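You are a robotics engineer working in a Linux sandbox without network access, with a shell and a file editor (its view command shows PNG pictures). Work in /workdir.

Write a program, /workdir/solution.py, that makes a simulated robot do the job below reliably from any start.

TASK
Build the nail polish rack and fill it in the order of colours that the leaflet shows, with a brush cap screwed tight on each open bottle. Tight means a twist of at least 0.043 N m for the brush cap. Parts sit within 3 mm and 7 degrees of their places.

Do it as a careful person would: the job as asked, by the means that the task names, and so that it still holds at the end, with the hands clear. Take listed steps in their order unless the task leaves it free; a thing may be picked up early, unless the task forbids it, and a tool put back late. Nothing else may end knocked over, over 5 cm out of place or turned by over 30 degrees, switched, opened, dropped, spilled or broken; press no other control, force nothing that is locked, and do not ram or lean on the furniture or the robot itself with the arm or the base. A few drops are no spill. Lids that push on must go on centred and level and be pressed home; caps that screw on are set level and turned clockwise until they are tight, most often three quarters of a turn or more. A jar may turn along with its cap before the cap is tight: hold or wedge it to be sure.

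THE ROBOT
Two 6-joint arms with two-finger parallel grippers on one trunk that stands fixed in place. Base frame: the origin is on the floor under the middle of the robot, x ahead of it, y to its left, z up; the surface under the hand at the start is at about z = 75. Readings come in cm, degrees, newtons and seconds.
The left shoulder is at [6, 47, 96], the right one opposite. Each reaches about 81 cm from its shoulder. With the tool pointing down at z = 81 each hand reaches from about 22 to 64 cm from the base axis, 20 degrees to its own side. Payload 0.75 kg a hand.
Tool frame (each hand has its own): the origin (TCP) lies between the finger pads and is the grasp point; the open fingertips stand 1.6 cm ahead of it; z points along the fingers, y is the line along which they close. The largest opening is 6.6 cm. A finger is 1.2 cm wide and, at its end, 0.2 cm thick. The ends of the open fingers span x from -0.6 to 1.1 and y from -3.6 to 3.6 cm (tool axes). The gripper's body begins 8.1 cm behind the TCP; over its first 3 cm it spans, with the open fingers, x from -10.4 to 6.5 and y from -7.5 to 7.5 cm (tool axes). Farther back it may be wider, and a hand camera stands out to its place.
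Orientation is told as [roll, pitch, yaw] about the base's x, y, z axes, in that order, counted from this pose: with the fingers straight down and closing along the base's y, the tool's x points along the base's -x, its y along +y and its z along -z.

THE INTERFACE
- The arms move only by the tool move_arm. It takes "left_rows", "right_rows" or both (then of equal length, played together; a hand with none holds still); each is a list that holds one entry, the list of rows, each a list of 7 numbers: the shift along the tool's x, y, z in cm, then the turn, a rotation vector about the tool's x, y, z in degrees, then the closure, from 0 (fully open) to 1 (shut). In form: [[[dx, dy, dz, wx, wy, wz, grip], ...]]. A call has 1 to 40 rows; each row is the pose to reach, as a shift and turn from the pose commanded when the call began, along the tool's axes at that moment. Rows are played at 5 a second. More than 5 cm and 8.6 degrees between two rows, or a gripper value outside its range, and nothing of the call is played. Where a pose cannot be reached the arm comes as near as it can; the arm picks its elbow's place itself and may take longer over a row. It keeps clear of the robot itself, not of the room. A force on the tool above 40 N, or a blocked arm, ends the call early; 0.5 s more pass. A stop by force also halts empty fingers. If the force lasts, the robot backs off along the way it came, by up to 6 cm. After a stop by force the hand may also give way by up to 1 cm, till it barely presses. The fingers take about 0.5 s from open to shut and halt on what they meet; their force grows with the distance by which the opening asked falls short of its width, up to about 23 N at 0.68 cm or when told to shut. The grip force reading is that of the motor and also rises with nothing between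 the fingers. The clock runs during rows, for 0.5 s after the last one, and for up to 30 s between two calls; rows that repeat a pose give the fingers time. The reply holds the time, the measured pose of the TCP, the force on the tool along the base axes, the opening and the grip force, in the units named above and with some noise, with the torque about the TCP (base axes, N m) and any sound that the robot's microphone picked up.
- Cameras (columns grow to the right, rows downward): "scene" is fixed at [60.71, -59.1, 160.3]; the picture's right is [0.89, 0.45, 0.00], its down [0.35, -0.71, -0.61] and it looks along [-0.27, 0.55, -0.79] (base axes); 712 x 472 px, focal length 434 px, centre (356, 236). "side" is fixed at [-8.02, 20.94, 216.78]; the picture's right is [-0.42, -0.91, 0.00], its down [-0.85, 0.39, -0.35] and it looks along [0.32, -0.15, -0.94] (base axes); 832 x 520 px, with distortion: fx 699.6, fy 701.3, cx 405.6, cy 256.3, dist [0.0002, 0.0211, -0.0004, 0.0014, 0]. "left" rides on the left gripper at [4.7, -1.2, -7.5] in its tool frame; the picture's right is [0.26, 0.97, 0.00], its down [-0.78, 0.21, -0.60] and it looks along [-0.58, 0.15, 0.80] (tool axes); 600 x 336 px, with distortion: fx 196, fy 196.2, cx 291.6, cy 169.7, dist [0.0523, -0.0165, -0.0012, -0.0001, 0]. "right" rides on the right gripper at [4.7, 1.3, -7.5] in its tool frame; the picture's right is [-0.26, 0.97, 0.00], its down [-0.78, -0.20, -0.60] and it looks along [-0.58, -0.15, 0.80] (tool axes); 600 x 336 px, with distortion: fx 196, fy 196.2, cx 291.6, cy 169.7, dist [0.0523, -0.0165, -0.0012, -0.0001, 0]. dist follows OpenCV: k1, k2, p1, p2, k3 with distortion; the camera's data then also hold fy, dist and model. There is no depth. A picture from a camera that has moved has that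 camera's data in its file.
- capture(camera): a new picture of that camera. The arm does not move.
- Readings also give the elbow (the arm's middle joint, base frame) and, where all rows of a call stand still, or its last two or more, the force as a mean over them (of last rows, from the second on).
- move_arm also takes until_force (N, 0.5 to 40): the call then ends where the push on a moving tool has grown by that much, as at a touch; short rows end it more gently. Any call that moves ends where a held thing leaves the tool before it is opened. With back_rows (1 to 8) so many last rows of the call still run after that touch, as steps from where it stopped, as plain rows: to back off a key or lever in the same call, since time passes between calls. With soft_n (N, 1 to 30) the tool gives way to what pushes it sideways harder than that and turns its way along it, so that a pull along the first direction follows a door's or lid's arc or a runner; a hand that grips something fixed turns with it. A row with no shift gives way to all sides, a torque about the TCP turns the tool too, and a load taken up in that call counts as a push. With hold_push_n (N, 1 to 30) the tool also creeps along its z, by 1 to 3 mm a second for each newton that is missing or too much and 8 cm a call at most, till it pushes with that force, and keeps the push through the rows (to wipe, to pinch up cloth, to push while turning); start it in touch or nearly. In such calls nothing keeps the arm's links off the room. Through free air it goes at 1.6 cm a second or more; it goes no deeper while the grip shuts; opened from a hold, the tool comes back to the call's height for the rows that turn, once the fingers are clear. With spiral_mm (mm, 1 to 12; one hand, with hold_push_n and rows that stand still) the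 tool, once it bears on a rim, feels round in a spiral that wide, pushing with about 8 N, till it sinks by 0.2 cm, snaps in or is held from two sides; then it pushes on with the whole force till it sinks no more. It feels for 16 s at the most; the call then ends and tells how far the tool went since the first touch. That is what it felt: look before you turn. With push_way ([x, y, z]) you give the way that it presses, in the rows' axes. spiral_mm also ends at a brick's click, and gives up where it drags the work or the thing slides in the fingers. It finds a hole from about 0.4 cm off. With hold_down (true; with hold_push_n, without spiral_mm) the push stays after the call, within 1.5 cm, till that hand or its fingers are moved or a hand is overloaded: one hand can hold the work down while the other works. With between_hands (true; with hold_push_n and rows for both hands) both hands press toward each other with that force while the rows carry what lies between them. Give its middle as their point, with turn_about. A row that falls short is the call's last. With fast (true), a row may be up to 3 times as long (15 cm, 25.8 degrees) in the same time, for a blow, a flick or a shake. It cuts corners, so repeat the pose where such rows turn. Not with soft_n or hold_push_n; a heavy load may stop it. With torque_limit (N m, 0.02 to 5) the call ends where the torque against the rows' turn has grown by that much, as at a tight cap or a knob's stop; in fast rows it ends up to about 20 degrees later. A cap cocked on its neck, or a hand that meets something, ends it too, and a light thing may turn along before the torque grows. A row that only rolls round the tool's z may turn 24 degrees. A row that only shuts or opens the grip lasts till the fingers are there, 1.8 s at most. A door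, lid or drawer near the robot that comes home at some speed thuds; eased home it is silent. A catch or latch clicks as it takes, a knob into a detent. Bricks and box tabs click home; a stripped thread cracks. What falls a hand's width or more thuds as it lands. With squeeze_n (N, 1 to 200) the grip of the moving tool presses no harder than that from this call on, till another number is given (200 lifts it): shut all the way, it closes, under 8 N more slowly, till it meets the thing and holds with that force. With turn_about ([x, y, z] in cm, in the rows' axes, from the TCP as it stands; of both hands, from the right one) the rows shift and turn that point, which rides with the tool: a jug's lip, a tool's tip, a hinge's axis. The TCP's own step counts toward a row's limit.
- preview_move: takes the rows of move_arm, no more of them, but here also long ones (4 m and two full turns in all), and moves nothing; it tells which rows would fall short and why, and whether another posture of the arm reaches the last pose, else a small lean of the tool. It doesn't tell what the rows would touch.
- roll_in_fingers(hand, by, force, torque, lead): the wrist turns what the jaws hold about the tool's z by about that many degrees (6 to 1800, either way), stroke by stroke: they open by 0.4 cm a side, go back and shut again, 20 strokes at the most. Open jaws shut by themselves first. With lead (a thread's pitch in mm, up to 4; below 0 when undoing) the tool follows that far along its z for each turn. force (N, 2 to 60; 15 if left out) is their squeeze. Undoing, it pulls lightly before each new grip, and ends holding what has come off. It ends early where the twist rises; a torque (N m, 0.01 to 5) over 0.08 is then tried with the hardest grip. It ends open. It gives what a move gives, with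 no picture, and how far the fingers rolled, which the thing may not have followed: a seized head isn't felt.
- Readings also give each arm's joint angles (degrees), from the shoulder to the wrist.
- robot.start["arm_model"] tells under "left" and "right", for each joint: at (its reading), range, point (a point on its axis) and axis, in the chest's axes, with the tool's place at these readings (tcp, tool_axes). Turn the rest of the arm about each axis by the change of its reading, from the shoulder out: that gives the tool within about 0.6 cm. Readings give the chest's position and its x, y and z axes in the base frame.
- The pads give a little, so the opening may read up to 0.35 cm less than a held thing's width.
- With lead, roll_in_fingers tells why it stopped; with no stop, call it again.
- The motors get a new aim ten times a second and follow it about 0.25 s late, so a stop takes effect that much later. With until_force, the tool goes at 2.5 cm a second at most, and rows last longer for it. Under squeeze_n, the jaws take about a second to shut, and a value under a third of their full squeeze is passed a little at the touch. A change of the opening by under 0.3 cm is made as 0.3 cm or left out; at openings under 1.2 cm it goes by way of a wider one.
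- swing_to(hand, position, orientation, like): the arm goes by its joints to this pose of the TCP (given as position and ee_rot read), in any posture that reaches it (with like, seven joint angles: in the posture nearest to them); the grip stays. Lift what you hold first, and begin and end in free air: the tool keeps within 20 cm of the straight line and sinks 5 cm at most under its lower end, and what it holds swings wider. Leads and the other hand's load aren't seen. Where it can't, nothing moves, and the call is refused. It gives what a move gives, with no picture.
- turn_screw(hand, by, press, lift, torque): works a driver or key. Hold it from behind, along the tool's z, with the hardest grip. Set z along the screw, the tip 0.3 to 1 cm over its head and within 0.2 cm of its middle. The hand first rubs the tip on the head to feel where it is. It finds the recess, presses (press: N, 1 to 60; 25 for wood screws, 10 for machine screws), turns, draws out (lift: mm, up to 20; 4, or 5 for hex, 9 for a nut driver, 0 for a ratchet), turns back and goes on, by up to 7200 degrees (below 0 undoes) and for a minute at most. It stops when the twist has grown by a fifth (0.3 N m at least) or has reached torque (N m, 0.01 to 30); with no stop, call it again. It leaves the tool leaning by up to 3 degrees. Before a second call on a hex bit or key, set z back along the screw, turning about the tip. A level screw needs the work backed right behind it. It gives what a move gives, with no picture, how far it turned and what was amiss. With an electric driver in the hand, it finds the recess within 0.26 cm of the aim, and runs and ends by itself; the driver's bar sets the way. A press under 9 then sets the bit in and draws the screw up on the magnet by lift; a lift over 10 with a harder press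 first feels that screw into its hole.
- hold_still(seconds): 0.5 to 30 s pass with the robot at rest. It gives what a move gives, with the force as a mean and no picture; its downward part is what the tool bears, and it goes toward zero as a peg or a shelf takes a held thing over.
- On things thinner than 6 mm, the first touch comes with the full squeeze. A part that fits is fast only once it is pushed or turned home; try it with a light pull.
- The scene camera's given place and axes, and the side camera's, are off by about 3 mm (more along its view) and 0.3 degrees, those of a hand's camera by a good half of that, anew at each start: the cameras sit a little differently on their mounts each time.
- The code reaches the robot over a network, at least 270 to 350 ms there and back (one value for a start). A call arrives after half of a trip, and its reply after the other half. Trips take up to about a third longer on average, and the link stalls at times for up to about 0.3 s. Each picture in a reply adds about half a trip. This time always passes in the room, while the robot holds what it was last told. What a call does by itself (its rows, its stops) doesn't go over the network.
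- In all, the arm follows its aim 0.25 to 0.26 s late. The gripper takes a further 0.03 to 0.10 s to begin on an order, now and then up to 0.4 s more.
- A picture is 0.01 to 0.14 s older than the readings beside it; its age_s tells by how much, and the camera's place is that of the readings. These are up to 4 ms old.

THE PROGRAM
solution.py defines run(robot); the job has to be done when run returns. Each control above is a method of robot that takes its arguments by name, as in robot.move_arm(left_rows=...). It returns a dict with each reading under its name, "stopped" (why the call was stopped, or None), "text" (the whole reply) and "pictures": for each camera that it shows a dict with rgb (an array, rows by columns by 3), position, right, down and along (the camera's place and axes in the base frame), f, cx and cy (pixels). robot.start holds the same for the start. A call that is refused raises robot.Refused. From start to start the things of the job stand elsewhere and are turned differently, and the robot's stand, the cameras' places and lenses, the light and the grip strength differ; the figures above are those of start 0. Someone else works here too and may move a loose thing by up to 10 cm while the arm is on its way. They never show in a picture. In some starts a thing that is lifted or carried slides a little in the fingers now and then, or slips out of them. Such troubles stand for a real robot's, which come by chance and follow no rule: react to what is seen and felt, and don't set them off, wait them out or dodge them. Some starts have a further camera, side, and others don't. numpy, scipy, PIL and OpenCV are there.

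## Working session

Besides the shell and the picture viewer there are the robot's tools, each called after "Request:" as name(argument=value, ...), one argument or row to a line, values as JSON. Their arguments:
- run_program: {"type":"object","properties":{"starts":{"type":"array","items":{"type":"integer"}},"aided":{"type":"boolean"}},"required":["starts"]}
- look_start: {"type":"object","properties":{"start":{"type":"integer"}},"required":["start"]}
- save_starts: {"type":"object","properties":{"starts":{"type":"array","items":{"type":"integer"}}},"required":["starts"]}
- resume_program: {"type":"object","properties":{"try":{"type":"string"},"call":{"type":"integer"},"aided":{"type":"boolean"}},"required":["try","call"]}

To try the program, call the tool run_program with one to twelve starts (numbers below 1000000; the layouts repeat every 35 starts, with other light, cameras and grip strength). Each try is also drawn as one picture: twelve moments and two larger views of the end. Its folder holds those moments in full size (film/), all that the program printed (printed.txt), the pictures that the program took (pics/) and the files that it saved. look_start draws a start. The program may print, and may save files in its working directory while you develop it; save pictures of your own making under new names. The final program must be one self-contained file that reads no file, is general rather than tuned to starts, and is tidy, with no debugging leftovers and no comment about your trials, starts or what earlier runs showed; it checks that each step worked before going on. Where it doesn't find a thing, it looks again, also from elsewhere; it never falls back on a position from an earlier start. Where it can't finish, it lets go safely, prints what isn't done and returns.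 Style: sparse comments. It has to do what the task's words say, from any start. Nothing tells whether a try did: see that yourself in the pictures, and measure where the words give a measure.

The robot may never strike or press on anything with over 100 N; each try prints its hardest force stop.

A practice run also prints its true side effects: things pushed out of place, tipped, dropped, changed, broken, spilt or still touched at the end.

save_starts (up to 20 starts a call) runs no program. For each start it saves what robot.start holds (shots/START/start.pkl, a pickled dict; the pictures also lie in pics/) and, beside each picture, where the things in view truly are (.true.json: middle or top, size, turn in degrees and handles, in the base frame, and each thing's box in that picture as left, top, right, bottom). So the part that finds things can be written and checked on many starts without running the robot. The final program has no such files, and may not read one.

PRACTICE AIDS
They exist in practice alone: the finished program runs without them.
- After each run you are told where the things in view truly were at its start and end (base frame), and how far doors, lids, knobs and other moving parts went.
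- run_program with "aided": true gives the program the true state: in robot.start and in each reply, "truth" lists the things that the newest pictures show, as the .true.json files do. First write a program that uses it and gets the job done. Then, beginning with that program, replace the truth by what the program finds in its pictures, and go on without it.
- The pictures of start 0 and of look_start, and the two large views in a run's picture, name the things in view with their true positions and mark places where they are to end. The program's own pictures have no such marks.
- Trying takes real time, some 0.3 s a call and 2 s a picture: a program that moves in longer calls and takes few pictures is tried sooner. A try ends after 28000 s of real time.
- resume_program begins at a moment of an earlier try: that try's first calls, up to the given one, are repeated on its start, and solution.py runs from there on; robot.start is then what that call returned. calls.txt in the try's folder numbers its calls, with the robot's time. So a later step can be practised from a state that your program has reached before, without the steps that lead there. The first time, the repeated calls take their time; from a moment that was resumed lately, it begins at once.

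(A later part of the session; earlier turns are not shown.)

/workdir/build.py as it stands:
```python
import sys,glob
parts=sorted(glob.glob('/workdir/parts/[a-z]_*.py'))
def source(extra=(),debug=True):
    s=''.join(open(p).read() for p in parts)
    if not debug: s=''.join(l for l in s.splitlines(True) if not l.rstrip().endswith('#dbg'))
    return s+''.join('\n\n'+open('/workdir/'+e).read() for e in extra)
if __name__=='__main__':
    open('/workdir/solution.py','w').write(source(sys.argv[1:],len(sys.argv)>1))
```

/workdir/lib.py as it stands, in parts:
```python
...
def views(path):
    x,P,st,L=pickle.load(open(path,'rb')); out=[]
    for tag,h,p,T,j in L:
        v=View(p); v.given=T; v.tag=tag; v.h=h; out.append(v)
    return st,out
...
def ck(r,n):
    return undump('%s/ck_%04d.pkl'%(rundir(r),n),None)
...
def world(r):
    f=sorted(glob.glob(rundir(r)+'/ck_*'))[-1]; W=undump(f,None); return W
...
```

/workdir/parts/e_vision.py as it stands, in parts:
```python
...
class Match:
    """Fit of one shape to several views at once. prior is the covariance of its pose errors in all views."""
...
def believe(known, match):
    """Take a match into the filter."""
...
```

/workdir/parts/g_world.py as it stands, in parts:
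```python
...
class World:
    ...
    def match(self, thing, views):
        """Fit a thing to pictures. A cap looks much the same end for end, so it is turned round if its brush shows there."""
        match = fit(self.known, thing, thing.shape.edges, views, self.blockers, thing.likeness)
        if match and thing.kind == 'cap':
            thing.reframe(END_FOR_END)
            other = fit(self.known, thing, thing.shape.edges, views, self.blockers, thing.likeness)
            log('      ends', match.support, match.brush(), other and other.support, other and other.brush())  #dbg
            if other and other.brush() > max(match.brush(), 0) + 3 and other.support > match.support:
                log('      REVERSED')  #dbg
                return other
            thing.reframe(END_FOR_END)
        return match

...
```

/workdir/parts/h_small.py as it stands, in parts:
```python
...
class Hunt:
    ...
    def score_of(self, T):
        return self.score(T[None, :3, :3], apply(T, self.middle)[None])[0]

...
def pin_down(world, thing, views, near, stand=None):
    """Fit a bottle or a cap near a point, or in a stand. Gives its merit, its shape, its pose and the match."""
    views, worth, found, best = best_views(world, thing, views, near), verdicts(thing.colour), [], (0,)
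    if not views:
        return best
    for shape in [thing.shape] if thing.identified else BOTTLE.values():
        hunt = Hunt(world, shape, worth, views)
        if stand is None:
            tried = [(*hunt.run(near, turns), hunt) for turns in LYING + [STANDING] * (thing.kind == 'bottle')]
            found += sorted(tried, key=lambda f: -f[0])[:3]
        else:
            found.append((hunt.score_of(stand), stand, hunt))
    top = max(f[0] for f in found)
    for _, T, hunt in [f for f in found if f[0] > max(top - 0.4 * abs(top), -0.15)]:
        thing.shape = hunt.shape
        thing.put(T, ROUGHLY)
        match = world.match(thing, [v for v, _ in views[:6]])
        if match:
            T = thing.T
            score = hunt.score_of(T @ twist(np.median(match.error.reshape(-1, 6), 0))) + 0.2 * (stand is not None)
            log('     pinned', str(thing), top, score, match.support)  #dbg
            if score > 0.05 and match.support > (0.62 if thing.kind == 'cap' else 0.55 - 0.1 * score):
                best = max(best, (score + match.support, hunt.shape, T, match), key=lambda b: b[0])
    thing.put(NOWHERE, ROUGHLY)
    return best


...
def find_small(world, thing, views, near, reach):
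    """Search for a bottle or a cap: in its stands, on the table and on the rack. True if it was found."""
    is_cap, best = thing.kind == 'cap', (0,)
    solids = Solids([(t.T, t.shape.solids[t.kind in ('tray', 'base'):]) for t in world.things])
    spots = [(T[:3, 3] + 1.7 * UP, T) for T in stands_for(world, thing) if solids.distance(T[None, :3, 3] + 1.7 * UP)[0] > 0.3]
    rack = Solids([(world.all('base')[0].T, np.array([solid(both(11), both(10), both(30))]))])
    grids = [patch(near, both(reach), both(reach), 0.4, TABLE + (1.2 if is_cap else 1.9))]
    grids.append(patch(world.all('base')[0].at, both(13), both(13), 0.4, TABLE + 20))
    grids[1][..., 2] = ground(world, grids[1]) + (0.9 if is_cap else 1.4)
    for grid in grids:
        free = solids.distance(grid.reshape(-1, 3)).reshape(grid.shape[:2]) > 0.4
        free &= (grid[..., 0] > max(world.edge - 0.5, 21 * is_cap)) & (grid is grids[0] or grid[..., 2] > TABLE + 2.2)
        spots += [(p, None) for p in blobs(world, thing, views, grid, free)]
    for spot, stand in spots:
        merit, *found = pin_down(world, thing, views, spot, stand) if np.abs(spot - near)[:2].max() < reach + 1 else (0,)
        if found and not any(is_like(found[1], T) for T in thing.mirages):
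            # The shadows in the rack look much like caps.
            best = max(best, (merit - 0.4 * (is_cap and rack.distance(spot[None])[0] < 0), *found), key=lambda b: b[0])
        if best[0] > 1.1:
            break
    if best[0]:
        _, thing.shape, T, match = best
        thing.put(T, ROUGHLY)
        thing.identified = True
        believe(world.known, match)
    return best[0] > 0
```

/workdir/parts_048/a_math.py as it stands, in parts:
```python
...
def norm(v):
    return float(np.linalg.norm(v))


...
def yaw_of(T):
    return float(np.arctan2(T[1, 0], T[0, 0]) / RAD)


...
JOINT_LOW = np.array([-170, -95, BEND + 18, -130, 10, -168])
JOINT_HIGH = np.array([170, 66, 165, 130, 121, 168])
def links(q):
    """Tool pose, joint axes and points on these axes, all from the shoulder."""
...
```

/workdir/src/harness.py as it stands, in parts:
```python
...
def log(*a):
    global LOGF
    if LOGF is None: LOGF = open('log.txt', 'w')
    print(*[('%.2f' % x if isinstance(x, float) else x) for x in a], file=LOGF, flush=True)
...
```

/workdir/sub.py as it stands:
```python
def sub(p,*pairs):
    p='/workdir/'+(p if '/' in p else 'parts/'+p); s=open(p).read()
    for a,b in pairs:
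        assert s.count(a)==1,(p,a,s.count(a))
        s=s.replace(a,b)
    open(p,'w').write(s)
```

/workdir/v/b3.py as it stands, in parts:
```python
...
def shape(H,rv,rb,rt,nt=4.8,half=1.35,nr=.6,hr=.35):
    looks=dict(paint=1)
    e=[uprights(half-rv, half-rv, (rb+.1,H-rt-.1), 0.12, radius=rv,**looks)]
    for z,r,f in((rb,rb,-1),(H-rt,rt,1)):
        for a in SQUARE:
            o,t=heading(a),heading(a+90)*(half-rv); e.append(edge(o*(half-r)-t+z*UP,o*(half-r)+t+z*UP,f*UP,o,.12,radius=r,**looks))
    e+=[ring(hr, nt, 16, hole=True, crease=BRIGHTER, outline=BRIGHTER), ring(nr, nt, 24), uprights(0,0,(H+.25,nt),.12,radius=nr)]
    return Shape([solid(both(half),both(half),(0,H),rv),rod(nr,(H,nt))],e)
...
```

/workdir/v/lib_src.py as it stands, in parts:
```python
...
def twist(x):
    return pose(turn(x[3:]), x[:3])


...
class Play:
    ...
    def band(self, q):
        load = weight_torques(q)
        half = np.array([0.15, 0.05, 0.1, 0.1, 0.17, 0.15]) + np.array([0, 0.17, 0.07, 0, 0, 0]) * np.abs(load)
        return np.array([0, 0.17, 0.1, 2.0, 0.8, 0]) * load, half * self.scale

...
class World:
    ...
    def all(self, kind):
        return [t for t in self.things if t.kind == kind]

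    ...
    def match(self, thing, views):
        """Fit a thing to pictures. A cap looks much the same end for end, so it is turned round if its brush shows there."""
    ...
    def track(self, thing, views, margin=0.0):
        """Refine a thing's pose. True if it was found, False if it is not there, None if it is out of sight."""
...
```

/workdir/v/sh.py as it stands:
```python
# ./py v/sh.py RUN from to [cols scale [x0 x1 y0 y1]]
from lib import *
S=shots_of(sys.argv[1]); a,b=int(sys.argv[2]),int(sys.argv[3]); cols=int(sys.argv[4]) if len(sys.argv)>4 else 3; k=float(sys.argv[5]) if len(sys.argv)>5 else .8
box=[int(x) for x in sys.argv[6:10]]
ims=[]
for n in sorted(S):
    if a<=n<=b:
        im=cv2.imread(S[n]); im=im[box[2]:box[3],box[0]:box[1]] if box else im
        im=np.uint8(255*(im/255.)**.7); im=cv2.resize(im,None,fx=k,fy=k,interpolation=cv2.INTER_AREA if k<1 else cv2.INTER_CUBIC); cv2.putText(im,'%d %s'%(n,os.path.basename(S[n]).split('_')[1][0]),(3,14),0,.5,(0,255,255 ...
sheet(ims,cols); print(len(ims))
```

View /workdir/v/a.png

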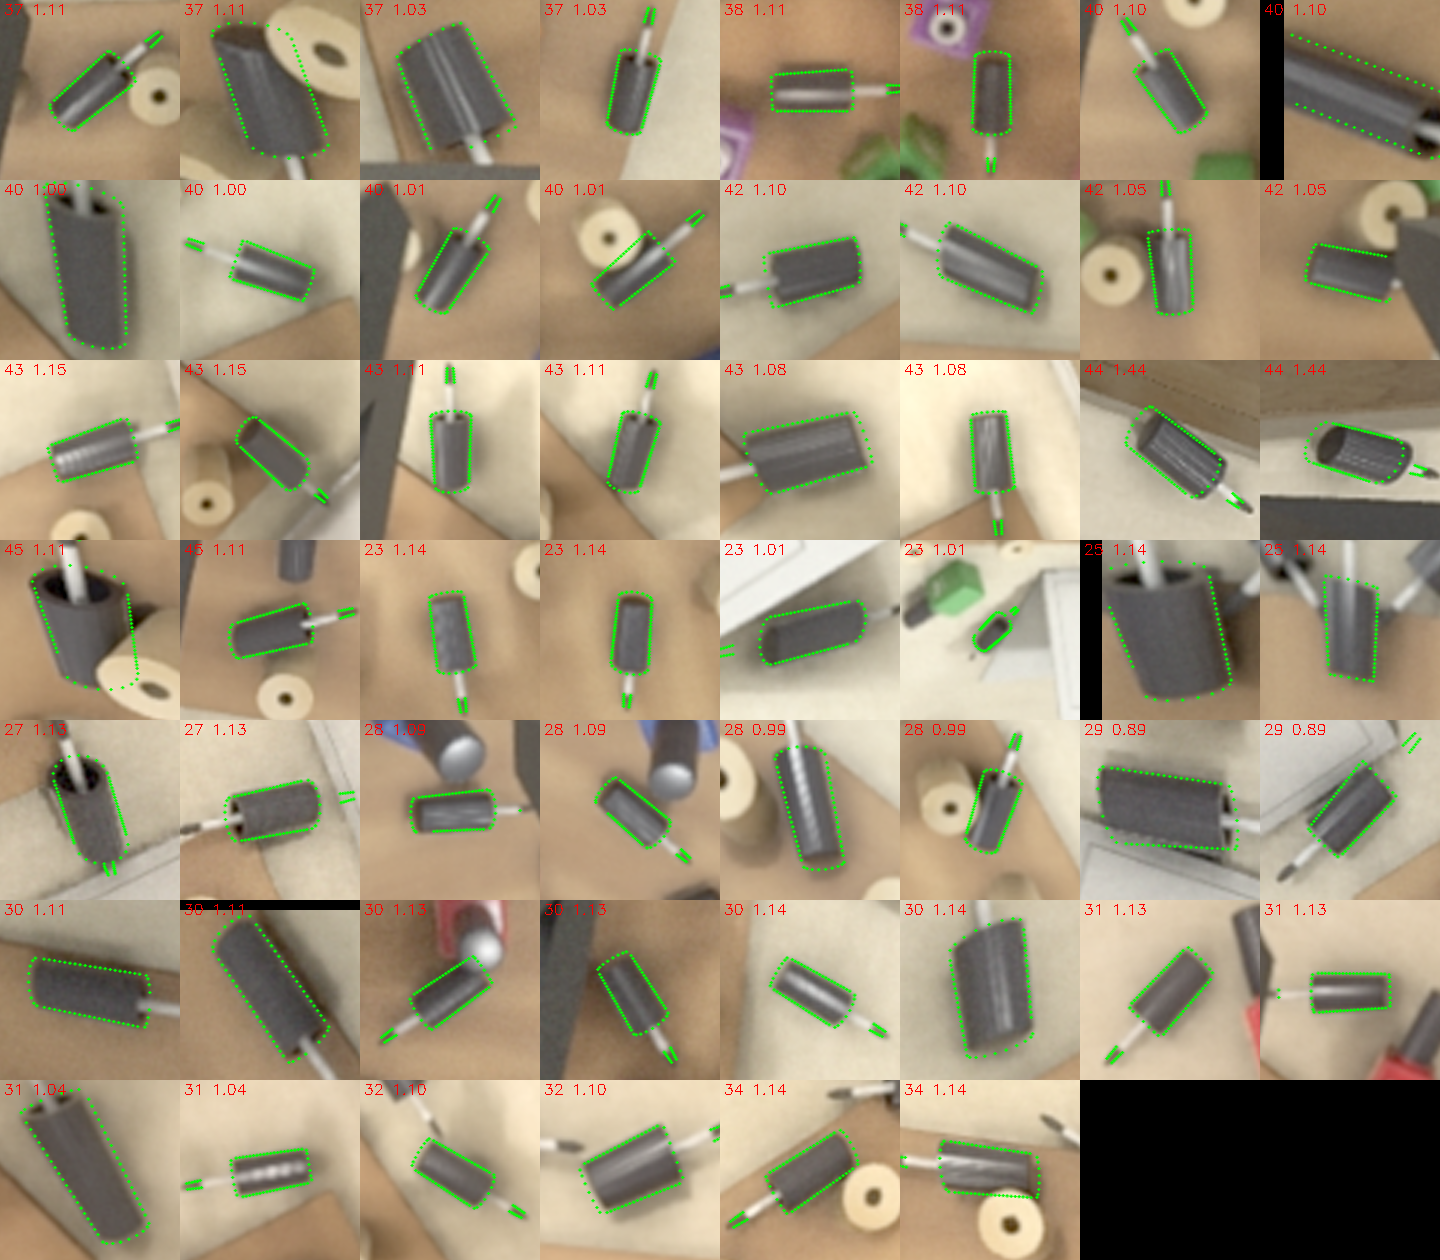

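```bash
cd /workdir; cat > /tmp/e4.py <<'EOF'
from sub import sub
sub('h_small.py',
('''Gives its merit, its shape, its pose and the match."""''','''Gives its merit, its shape, its pose and the views that show it."""'''),
('''    top = max(f[0] for f in found)
''','''    top, views = max(f[0] for f in found), [view for view, _ in views[:6]]
'''),
('''        match = world.match(thing, [v for v, _ in views[:6]])
        if match:
            T = thing.T
            score = hunt.score_of(T @ twist(np.median(match.error.reshape(-1, 6), 0))) + 0.2 * (stand is not None)
''','''        match = world.match(thing, views)
        if match:
            T = thing.T @ twist(np.median(match.error.reshape(-1, 6), 0))
            score = hunt.score_of(T) + 0.2 * (stand is not None)
'''),
('hunt.shape, T, match), key','hunt.shape, T, views), key'),
('''        _, thing.shape, T, match = best
''','''        _, thing.shape, T, views = best
'''),
('''        believe(world.known, match)
''','''        world.track(thing, views, -0.1)
'''))
EOF
PYTHONPATH=. python3 /tmp/e4.py; ./py v/r2.py | cut -c1-150
```

```text
382
right brush pct [-3.54 -0.01  4.01  7.82  9.94]
flipped brush pct [-6.94 -1.29  0.38  4.97 11.53]
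false flips
[[40.    2.    0.49  0.    0.57  3.96]
 [43.    0.    0.9  -1.14  0.85  7.22]
 [30.    0.    1.    0.    0.8   2.03]]
would correct 0.7591623036649214
```

View /workdir/v/a.png

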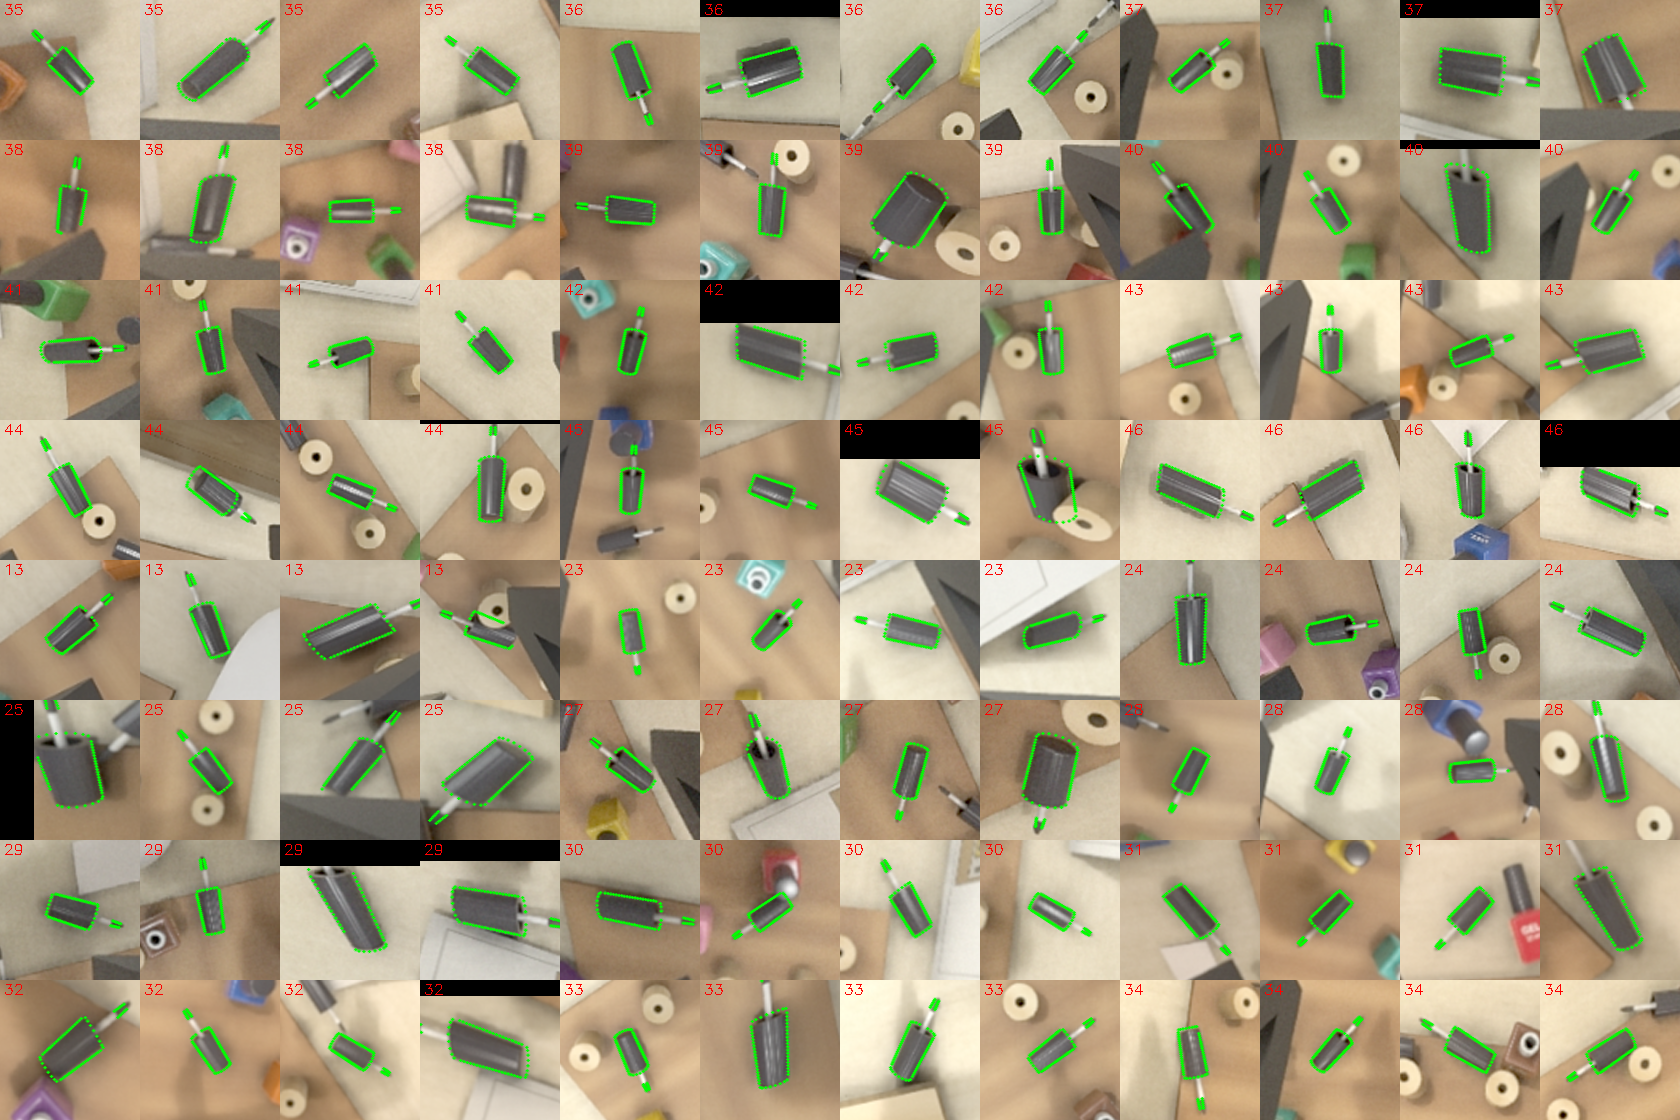

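```bash
cd /workdir; sed -i 's/max(match.brush(), 0) + 3 and/max(match.brush(), 0) + 4 and/' parts/g_world.py
for s in 35 36 37 38 39 40 41 42 43 44 45; do echo "$s: $(./lg 048_start$s 'TROUBLE' | sed 's/TROUBLE the //' | tr '\n' ';')"; done; ./lc 048_start44 "LEG green" 24 "^near|^at grasp|torque grew"
```

```text
35: tier is not where it was 246;tier does not take the brown bottle 355;tier does not take the brown bottle 439;TROUBLE a pose is out of reach 534;cap has slid in the fingers 968;
36: tier is not where it was 169;
37: brown bottle cannot be made out in the fingers 357;
38: side has slid in the fingers 134;yellow bottle is not where it was 555;cap is not where it was 806;
39: 
40: brown bottle cannot be made out in the fingers 344;brown bottle is not where it was 363;orange bottle cannot be made out in the fingers 571;orange bottle has slid in the fingers 658;orange bottle is not where it was 685;orange bottle has slipped out of the fingers 711;cap has slid in the fingers 813;cap is not where it was 836;cap has slid in the fingers 856;
41: brown bottle is not where it was 71;red bottle cannot be made out in the fingers 625;cap has slipped out of the fingers 991;
42: tier has slipped out of the fingers 220;blue bottle is not where it was 440;yellow bottle is not where it was 528;
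43: tier has slipped out of the fingers 237;tier does not take the teal bottle 430;
44: purple bottle has slid in the fingers 380;tier does not take the purple bottle 457;tier does not take the green bottle 623;tier does not take the yellow bottle 729;cap is not where it was 832;cap is missing 1260;cap is missing 1334;cap is missing 1407;cap is not where it was 1468;cap cannot be taken 1487;cap cannot be taken 1504;cap cannot be taken 1511;cap cannot be taken 1534;cap cannot be taken 1551;cap cannot be taken 1558;
45: base is not between the fingers 82;base is not where it was 151;side does not come to rest 229;cap is not where it was 929;cap is not where it was 945;

LEG green right .33 .33 True w 2.70 tilts 14.56 15.49 [.6 4.5 .36 3.9 ] [63.77 -30.97 77.16] .44| green b1.3 n115 s0.72 x3 | green b1.4 n114 s0.80 x7 | green b3.3 n80 s0.65 x4 
in hand [.1 .01 .08 .63 .3 -.62] [.03 .02 .03 .24 .57 .81] 2.59| green b1.0 n80 s0.62 x2 | green b0.9 n81 s0.59 x1 
hover [.15 -.3 1.95] [.04 .04 .05 .21 .52 .6 ]
press .70 0 .00 [.05 .01 1.06] F [4. 7. 6.] w 2.59
press .86 1.50 .20 [.15 .11 1.08] F [-6. -9. 2.] w 2.59
press .88 2.50 .20 [.1 .02 1.1 ] F [10. 16. 1.] w 2.59| green b1.8 n81 s0.65 x2 
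sunk [.1 .07 1.11] .42 1.12| green b0.9 n124 s0.72 x5 
hover [-.04 -.18 2.2 ] [.03 .03 .03 .17 .54 .56]
press .70 0 .00 [.15 .1 1.14] F [1. . 8.] w 2.59
press .94 1.50 .20 [.1 -.02 1.13] F [6. 8. 8.] w 2.59
press .93 2.50 .20 [.02 .03 1.14] F [-2. -3. 1.] w 2.59| green b1.9 n124 s0.76 x1 
sunk [.03 .04 1.15] .70 1.17| green b0.9 n106 s0.77 x1 
hover [.05 -.1 2.04] [.03 .03 .03 .16 .48 .54]
press .70 0 .00 [.12 .31 1.13] F [1. 2. 10.] w 2.59
press .93 1.50 .20 [.15 .32 1.14] F [2. 3. 6.] w 2.59
```

```bash
cd /workdir; ./lc 048_start44 "LEG green" 60 "^near|^at grasp|torque grew" | tail -32;  ls runs/048_start44/snap | awk -F_ '$1>=560 && $1<=640' | tr '\n' ' '
```

```text
press .88 2.50 .20 [.1 .02 1.1 ] F [10. 16. 1.] w 2.59| green b1.8 n81 s0.65 x2 
sunk [.1 .07 1.11] .42 1.12| green b0.9 n124 s0.72 x5 
hover [-.04 -.18 2.2 ] [.03 .03 .03 .17 .54 .56]
press .70 0 .00 [.15 .1 1.14] F [1. . 8.] w 2.59
press .94 1.50 .20 [.1 -.02 1.13] F [6. 8. 8.] w 2.59
press .93 2.50 .20 [.02 .03 1.14] F [-2. -3. 1.] w 2.59| green b1.9 n124 s0.76 x1 
sunk [.03 .04 1.15] .70 1.17| green b0.9 n106 s0.77 x1 
hover [.05 -.1 2.04] [.03 .03 .03 .16 .48 .54]
press .70 0 .00 [.12 .31 1.13] F [1. 2. 10.] w 2.59
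press .93 1.50 .20 [.15 .32 1.14] F [2. 3. 6.] w 2.59
press .94 2.50 .20 [.1 -.09 1.19] F [5. 7. -2.] w 2.59| green b1.9 n98 s0.73 x2 
sunk [.09 -.07 1.14] 1.11 1.18| green b0.9 n109 s0.74 x2 
hover [-.1 -.25 1.84] [.04 .03 .03 .17 .48 .58]
press .70 0 .00 [-.01 -.04 1.11] F [-4. -7. 8.] w 2.59
press .91 1.50 .20 [-.01 -.09 1.11] F [2. 2. 9.] w 2.59
press .91 2.50 .20 [.16 .02 1.13] F [-4. -4. 7.] w 2.59| green b1.9 n97 s0.79 x1 
sunk [.15 .03 1.12] .62 1.13
TROUBLE the tier does not take the green 623
== ck 623 trouble t=1272| green b0.9 n75 s0.70 x4 | green b0.9 n76 s0.74 x3 
hover [.08 -.34 1.02] [.03 .02 .03 .17 .34 .52]
press .62 .00 .00 [.07 -.36 .55] F [2. 2. 5.] w 2.59
press .15 .00 .00 [.05 -.31 .14] F [2. 1. 4.] w 2.59
press -.15 .00 .00 [.02 -.34 -.05] F [. -. 6.] w 2.59| green b1.8 n78 s0.74 x5 
sunk [.05 -.34 -.03] .85 -.01| green b2.8 n107 s0.73 x1 
LEG green right .17 .17 True w 2.70 tilts 7.25 6.85 [.6 4.5 .35 3.4 ] [49.3 -33.8 77.27] .26| green b1.4 n65 s0.74 x3 | green b1.4 n90 s0.68 x2 | green b4.2 n54 s0.80 x2 
in hand [-.06 .01 .03 .75 1.06 .13] [.02 .03 .07 .53 .24 .78] 2.59| green b1.1 n55 s0.56 x2 | green b1.1 n56 s0.50 x0 
hover [.01 -.13 1.67] [.03 .04 .06 .59 .21 .65]
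press .70 0 .00 [.13 .13 .95] F [1. 2. 5.] w 2.59
press .75 1.50 .20 [-.01 -.18 .7 ] F [4. 6. -3.] w 2.59
press .30 1.00 .00 [-.02 -.2 .36] F [3. 5. 5.] w 2.59
press -.04 1.00 .00 [-.03 -.22 -.14] F [1. 1. 4.] w 2.59| green b2.8 n46 s0.62 x0 
sunk [-.07 -.18 -.19] .06 -.19| green b2.9 n59 s0.67 x1 
0564_tier_0_37.jpg 0564_tier_1_75.jpg 0567_tier_0_42.jpg 0567_tier_0_52.jpg 0580_tier_0_30.jpg 0580_tier_0_42.jpg 0582_bottle_1_59.jpg 0582_tier_0_37.jpg 0582_tier_0_39.jpg 0588_tier_0_35.jpg 0588_tier_0_42.jpg 0588_tier_1_76.jpg 0593_base_0_31.jpg 0593_tier_0_38.jpg 0593_tier_0_40.jpg 0599_base_0_14.jpg 0599_tier_0_21.jpg 0599_tier_0_39.jpg 0604_base_0_35.jpg 0604_side_0_47.jpg 0604_tier_0_40.jpg 0604_tier_0_41.jpg 0611_base_0_17.jpg 0611_tier_0_38.jpg 0611_tier_0_42.jpg 0615_base_0_19.jpg 0615_tier_0_39.jpg 0621_base_0_18.jpg 0621_tier_0_37.jpg 0621_tier_0_40.jpg 0639_tier_0_47.jpg 
```

```bash
cd /workdir; ./py v/sh.py 048_start44 575 640 4 0.7
```

```text
21
```

```bash
cd /workdir/runs/048_start44/snap; python3 - <<'EOF'
import cv2,numpy as np
fs="0564_tier_0_37 0567_tier_0_52 0580_tier_0_42 0582_tier_0_39 0588_tier_0_42 0593_base_0_31 0604_tier_0_41".split()
ims=[cv2.imread(f+'.jpg') for f in fs]; ims=[i[:,k:k+320] for i in ims for k in range(0,i.shape[1],320)]
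ims+=[0*ims[0]]*(-len(ims)%5)
cv2.imwrite('/workdir/v/a.png',np.vstack([np.hstack(ims[k:k+5]) for k in range(0,len(ims),5)]))
EOF
cd /workdir; sed -n '/== ck 56[0-9]/,/^sunk/p' runs/048_start44/log.txt | cut -c1-100 | head -60
```

```text
== ck 567 carried blue bottle t=1163 cpu=39
LEG green bottle right 0.33 0.33  True w 2.70 tilts 14.56 15.49 [0.6  4.5  0.36 3.9 ] [ 63.77 -30.97
      tray b1.1 n42 s0.90 x1 
      green bottle b1.3 n115 s0.72 x3 
      tray b0.9 n37 s0.86 x1 
      green bottle b1.4 n114 s0.80 x7 
at grasp [ 0.02 -0.08  0.07] F [-19.  -4.   1.] w 4.51
      tray b0.9 n46 s0.93 x3 
      green bottle b3.3 n80 s0.65 x4 
in hand [ 0.1   0.01  0.08  0.63  0.3  -0.62] [0.03 0.02 0.03 0.24 0.57 0.81] 2.59
      side b1.3 n16 s0.29 x0 NO
      side b1.0 n13 s0.30 x0 NO
      tier b0.9 n55 s0.91 x8 
      tier b0.8 n93 s0.43 x4 NO
      tier b0.7 n146 s0.31 x13 NO
      green bottle b1.0 n80 s0.62 x2 
      side b0.9 n21 s0.54 x4 NO
      side b0.9 n13 s0.27 x0 NO
      tier b1.0 n120 s0.40 x10 NO
      tier b0.8 n136 s0.37 x10 NO
      green bottle b0.9 n81 s0.59 x1 
hover [ 0.15 -0.3   1.95] [0.04 0.04 0.05 0.21 0.52 0.6 ]
near [0.   0.04 1.52]
press 0.70 0 0.00 [0.05 0.01 1.06] F [4. 7. 6.] w 2.59
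press 0.86 1.50 0.20 [0.15 0.11 1.08] F [-6. -9.  2.] w 2.59
press 0.88 2.50 0.20 [0.1  0.02 1.1 ] F [10. 16.  1.] w 2.59
      side b1.1 n14 s0.79 x4 
      side b1.0 n12 s0.27 x0 NO
      tier b0.6 n13 s0.77 x1 
      tier b0.8 n112 s0.42 x10 NO
      tier b0.7 n131 s0.35 x9 NO
      green bottle b1.8 n81 s0.65 x2 
sunk [0.1  0.07 1.11] 0.42 1.12
```

View /workdir/v/a.png

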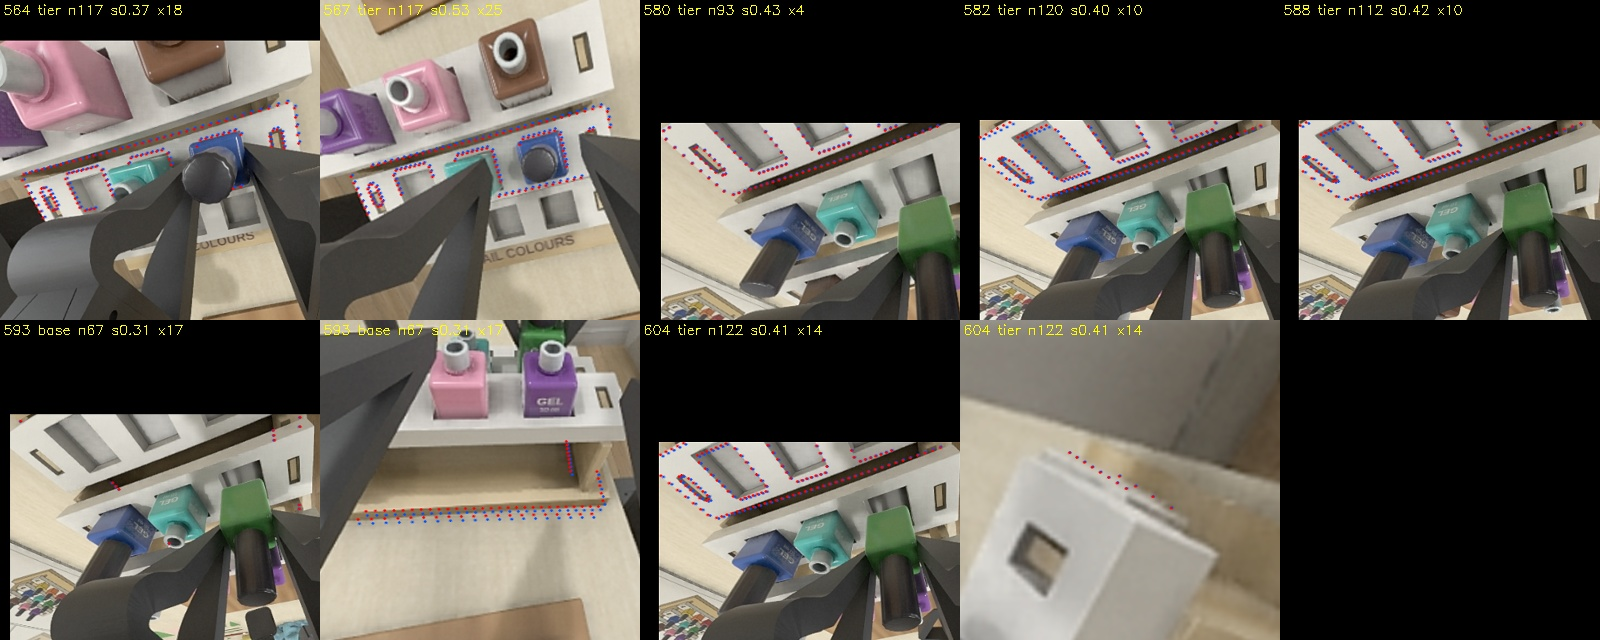

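```bash
cd /workdir; python3 - <<'EOF'
import re,glob
for d in sorted(glob.glob('runs/048_*')):
    seq=''; 
    for l in open(d+'/log.txt'):
        m=re.match(r'\s+tier b([\d.]+) n(\d+) s([\d.]+) x(\d+) ?(NO)?',l)
        if m and int(m[2])>=60: seq+='.' if not m[5] else str(int(float(m[3])*10))
        elif l.startswith('TROUBLE'): seq+=' T '
        elif l.startswith('LEG'): seq+='|' if 'cap' not in l else 'c'
    seq=re.sub(r'\.{2,}','.',seq)
    print(d[-2:],seq[:420])
EOF
```

```text
35 .c|||.|.|17 T 16|.9.|666.7.5.7.5. T .|.5.8. T .|.5.8.|87.|.6. T |.|.|.|.|.|.||.c.6.4.c.c T .cc.cc.6.5.6.
36 .||||67 T 56.|.|.|.|.6.6.6.|.6.6.|.|.|.5.|.6.||.|.|.5.|.5.4.c.6.6.6.6.cc.6.5.6.c.6.6cc.5.
37 .c|||.|.|.9.|.|.6.|.6. T .|.|.|.6.|.6.5.6.|||.|.5.6.6.|.5.5.6.c6.6.6.6.6.6.6.6.6.c5656.6.6.6c.6.6.c6.5.5.4.6.6.4.
38 .|| T |||.|.|.|.|.|.4.|.|.|.|.6.|. T .|.|.c5.c.65.5.4.6.c T .c.cc.6.6.
39 .|||.|.|.|.|.|.6.|.|.|.5.5.5||.|.|.|.c.c.cc.6.6.6.6.6cc.
40 .|||.|.|.|.|.|.|. T |. T .|.|.6.|.5.|.5.5.|.|||. T .|.46. T  T .| T .||.|.6.c. T .c T .c T .cc.5.5.5.c6.66.6.cc.6.c.c.4.
41 .| T |||||.5.|.|.6.6.|.|.|.6.|.6.|.6.6.|.|.|.|5.|66.5.4.66.5. T |6.5.4.6.c.6.6.6.6.6.c666.5.5.5cc.6.c T .c.c.
42 .|||.|.|. T |.8.||.6.|.|.|.|5.4.5.|.6.66. T .|.6.5.|.6.|| T |5.6.c.65.6.6c.5.666.6c.6.5.5.56.56.5.5.c.6.c.6.5.56.5.
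43 .|||.|.|. T |.|.|.6.|.|. T .|.5.|.|.5.5|.|.|.c.c5.56.5.5.5.c.5.cc.665.6.6.6.
44 .|||.|.8.|.66.8.|.|.|.13 T 3|23242322233233333333 T 254445.|4454.6.44|.5.5.3.5|.4.5.3.45|434343.43.42.44.43.33.43 T .4.4.|.6.6.6.|5.5.5.4.5.4.5.4.4. T .9.|.|.6.|.c T .8.c.6.6.6.c.6.c.c. T .9. T .9. T .9.c. T . T 4. T . T . T 52. T 9. T 1.
45 . T || T  T ||.|.|.|.|.||.|.|.|.|.|.6.|||.5.c.6.c.cc T .c T .c.c.c.
46 .|||.|.6.|.5.|.|.|.|.5.6.|.6.||.6|.|.6.5.6|.|.|.c.6.6.c.6.6.c T .c T .c.6. T 6.|6.5.6.4.34. T .|6.4.4. T . T .c.c.6.6.6. T . T 6. T . T . T . T .
```

```bash
cd /workdir; ./lc 048_start44 "LEG purple" 22 "^at grasp|torque grew"; ./py v/sh.py 048_start44 368 386 4 0.6
```

```text
LEG purple right .59 .59 True w 2.70 tilts 22.12 22.70 [.6 4.5 .36 3.9 ] [39.64 -43.41 77.32] .49| purple b1.3 n94 s0.94 x6 | purple b1.3 n87 s0.93 x1 | purple b2.8 n51 s0.94 x6 
in hand [.27 .02 .14 .52 -3.88 -.11] [.03 .02 .04 .29 .74 .84] 2.62| purple b0.9 n64 s0.81 x28 | purple b0.8 n68 s0.88 x6 
hover [.06 -.03 1.95] [.03 .02 .04 .21 .43 .54]
near [.05 -.02 1.34]
press .70 0 .00 [-. .09 1.32] F [14. 25. .] w 2.62
press 1.12 1.50 .20 [.17 -.24 1.58] F [14. 24. -.] w 2.62
press 1.38 2.50 .20 [-.13 -.17 .2 ] F [-7. -11. -2.] w 2.62
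press -.15 1.00 .00 [-.12 -.18 .32] F [16. 27. 1.] w 2.62
press -.08 3.00 .15 [-.18 -.36 .36] F [-6. -8. -6.] w 2.62
press -.04 5.00 .15 [-.09 -.63 .79] F [1. 1. -2.] w 2.62| purple b1.6 n68 s0.91 x1 
sunk [-.01 -.51 1.88] 1.01 1.91
slid inf
TROUBLE the purple has slid in the fingers 380
== ck 380 trouble t=804| purple b0.8 n68 s0.84 x2 | purple b0.8 n68 s0.84 x2 
5
```

View /workdir/v/a.png

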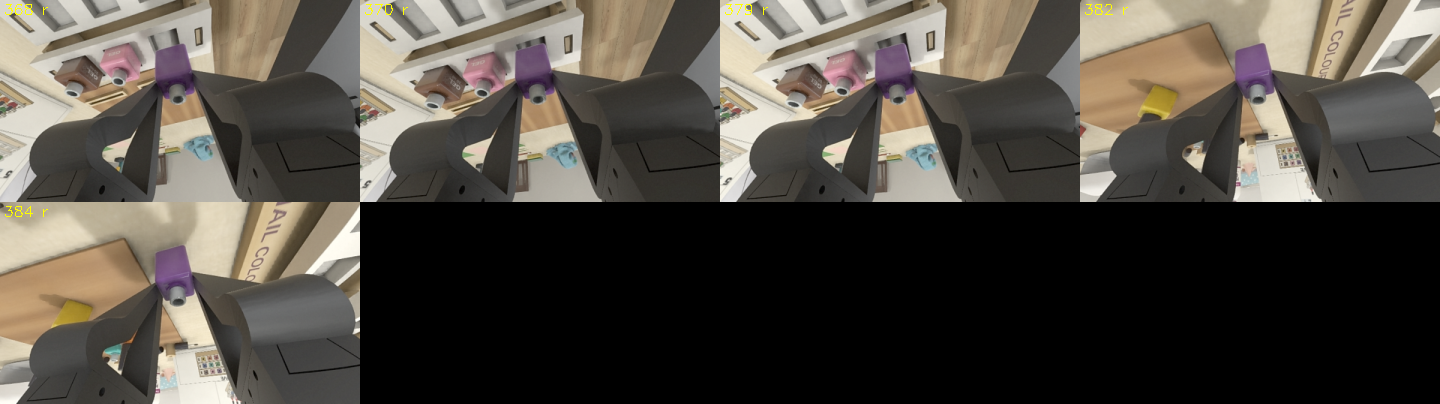

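```bash
cd /workdir; awk '$1>=366 && $1<=381' runs/048_start44/calls.txt | cut -c1-140; sed -n '/LEG purple/,/TROUBLE/p' runs/048_start44/log.txt | cut -c1-100 | sed -n 8,45p
```

```text
366 770.0 s capture
367 775.8 s move_arm
368 776.2 s capture
369 778.4 s move_arm
370 778.7 s capture
371 780.5 s move_arm
372 782.4 s move_arm
373 786.6 s move_arm
374 790.9 s move_arm
375 792.5 s move_arm
376 796.7 s move_arm
377 800.9 s move_arm
378 802.4 s move_arm
379 802.7 s capture
380 804.5 s move_arm
381 809.5 s move_arm
      purple bottle b1.3 n94 s0.94 x6 
      base b0.4 n25 s0.95 x0 
      tray b0.3 n12 s0.78 x0 
      tray b0.6 n55 s0.78 x0 
      side b0.3 n13 s0.72 x0 
      tier b0.3 n27 s0.79 x2 
      tier b0.2 n64 s0.84 x0 
      tier b0.2 n61 s0.70 x0 
      purple bottle b1.3 n87 s0.93 x1 
at grasp [0.   0.04 0.04] F [3. 0. 4.] w 4.51
      base b0.4 n16 s0.99 x0 
      tray b0.7 n61 s0.79 x0 
      tier b0.3 n45 s0.70 x0 
      tier b0.2 n55 s0.93 x0 
      tier b0.2 n56 s0.74 x0 
      purple bottle b2.8 n51 s0.94 x6 
in hand [ 0.27  0.02  0.14  0.52 -3.88 -0.11] [0.03 0.02 0.04 0.29 0.74 0.84] 2.62
      tray b0.6 n25 s0.94 x3 
      side b1.0 n13 s1.00 x1 
      tier b0.7 n154 s0.72 x5 
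      tier b0.6 n83 s0.79 x2 
      purple bottle b0.9 n64 s0.81 x28 
      tray b0.4 n16 s0.93 x4 
      side b0.8 n14 s0.79 x0 
      tier b0.7 n146 s0.76 x7 
      tier b0.6 n102 s0.73 x1 
      purple bottle b0.8 n68 s0.88 x6 
hover [ 0.06 -0.03  1.95] [0.03 0.02 0.04 0.21 0.43 0.54]
near [ 0.05 -0.02  1.34]
press 0.70 0 0.00 [-0.    0.09  1.32] F [14. 25.  0.] w 2.62
press 1.12 1.50 0.20 [ 0.17 -0.24  1.58] F [14. 24. -0.] w 2.62
press 1.38 2.50 0.20 [-0.13 -0.17  0.2 ] F [ -7. -11.  -2.] w 2.62
press -0.15 1.00 0.00 [-0.12 -0.18  0.32] F [16. 27.  1.] w 2.62
press -0.08 3.00 0.15 [-0.18 -0.36  0.36] F [-6. -8. -6.] w 2.62
press -0.04 5.00 0.15 [-0.09 -0.63  0.79] F [ 1.  1. -2.] w 2.62
      tray b0.4 n15 s0.92 x1 
      side b0.9 n14 s0.45 x0 NO
      tier b0.7 n141 s0.19 x5 NO
```

```bash
cd /workdir; cat > v/r3.py <<'EOF'
from lib import *
J=ck('048_start44',380); W=J.world; a=W.arms['right']
print('q',a.q,'cmd',a.command,'scale',a.play.scale,'band',a.play.band(a.q)); print('T',a.T[:3,3],'base',W.all('base')[0].at,yaw_of(W.all('base')[0].T), 'reach',norm(links(a.q)[2][3]))
print(JOINT_LOW,JOINT_HIGH)
EOF
./py v/r3.py; grep -c "#" runs/048_start44/log.txt; grep -h "#" runs/048_*/log.txt | sed -E 's/#[0-9]+//; s/[0-9.]+/N/g' | cut -c1-150 | sort | uniq -c | sort -rn | head; sed -n 100,191p parts/a_math.py
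```

```text
q [ 59.28  57.17  29.56   9.52  77.79 -28.37] cmd [ 59.11  53.79  30.31  10.02  76.89 -28.62] scale [0.87 0.95 1.8  0.78 1.41 0.86] band (array([ 0.  ,  1.72,  0.4 , -0.26,  0.17,  0.  ]), array([0.13, 1.68, 0.68, 0.08, 0.24, 0.13]))
T [35.67  9.27 89.69] base [39.91  3.29 75.73] -5.550508025427795 reach 59.811286597196194
[-170.    -95.     29.23 -130.     10.   -168.  ] [170  66 165 130 121 168]
0
      2     stopped: stopped in row N (right hand): the held thing left the tool; the commanded pose is now the measured one
      2     stopped: stopped in row N (left hand): the held thing left the tool; the commanded pose is now the measured one
      2     heard: thud


def inv(T):
    return pose(T[:3, :3].T, -T[:3, :3].T @ T[:3, 3])


def apply(T, points):
    return np.asarray(points) @ T[:3, :3].T + T[:3, 3]


def twist(x):
    return pose(turn(x[3:]), x[:3])


def untwist(T):
    return np.r_[T[:3, 3], turn_of(T[:3, :3])]


def gap(A, B):
    """Distance and angle between two poses."""
    d = untwist(inv(A) @ B)
    return norm(d[:3]), norm(d[3:])


def between(A, B, share):
    return A @ twist(share * untwist(inv(A) @ B))


def adjoint(T):
    A = np.zeros((6, 6))
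    A[:3, :3] = A[3:, 3:] = T[:3, :3]
    A[:3, 3:] = cross(T[:3, 3], T[:3, :3].T).T * RAD
    return A


def frame(z, x):
    """Rotation with its z axis along z and its x axis as near to x as can be."""
    z = unit(np.asarray(z, float))
    y = unit(cross(z, x))
    return np.array([cross(y, z), y, z]).T


def heading(a):
    return np.array([np.cos(a * RAD), np.sin(a * RAD), 0.0])


# ---------------------------------------------------------------- arm kinematics

UPPER_ARM, FOREARM, HAND, BEND = 30.585, 30.0, 19.97, 11.227
SHOULDER = {'left': np.array([6.0, 47, 96]), 'right': np.array([6.0, -47, 96])}
JOINT_LOW = np.array([-170, -95, BEND + 18, -130, 10, -168])
JOINT_HIGH = np.array([170, 66, 165, 130, 121, 168])


def links(q):
    """Tool pose, joint axes and points on these axes, all from the shoulder."""
    A = rz(q[0])
    F = A @ ry(q[1] + q[2])
    rolled = F @ rz(q[3])
    R = rolled @ ry(q[4]) @ rz(q[5])
    elbow = UPPER_ARM * (A @ ry(q[1] + BEND))[:, 2]
    wrist = elbow + FOREARM * F[:, 2]
    axes = np.array([UP, A[:, 1], A[:, 1], F[:, 2], rolled[:, 1], R[:, 2]])
    return pose(R, wrist + HAND * R[:, 2]), axes, np.array([0 * UP, 0 * UP, elbow, wrist, wrist, wrist])


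def forward(q):
    return links(q)[0]


def inverse(T):
    w = T[:3, 3] - HAND * T[:3, 2]
    c = (w @ w - UPPER_ARM ** 2 - FOREARM ** 2) / (2 * UPPER_ARM * FOREARM)
    if abs(c) > 1:
        return None
    bend = np.arccos(c)
    lean = np.arctan2(np.hypot(w[0], w[1]), w[2]) - np.arctan2(FOREARM * np.sin(bend), UPPER_ARM + FOREARM * c)
    waist = np.arctan2(w[1], w[0])
    M = (rz(waist / RAD) @ ry((lean + bend) / RAD)).T @ T[:3, :3]
    q = [waist, lean - BEND * RAD, bend + BEND * RAD, np.arctan2(M[1, 2], M[0, 2]),
         np.arccos(min(1.0, max(-1.0, M[2, 2]))), np.arctan2(M[2, 1], -M[2, 0])]
    return np.array(q) / RAD


def weight_torques(q):
    """Rough torque (N m) that the arm's own weight puts on each joint."""
    T, axes, points = links(q)
    elbow, wrist = points[2], points[3]
    centres = np.array([0.7 * elbow, (elbow + wrist) / 2, wrist + 9 * T[:3, 2]])
    masses = np.array([[0, 0, 0], [0.8, 0.75, 0.9], [0, 0.75, 0.9], [0, 0, 0.9], [0, 0, 0.9], [0, 0, 0]])
    levers = (masses[:, :, None] * (centres - points[:, None])).sum(1)
    return dots(cross(levers, -0.0981 * UP), axes)
```

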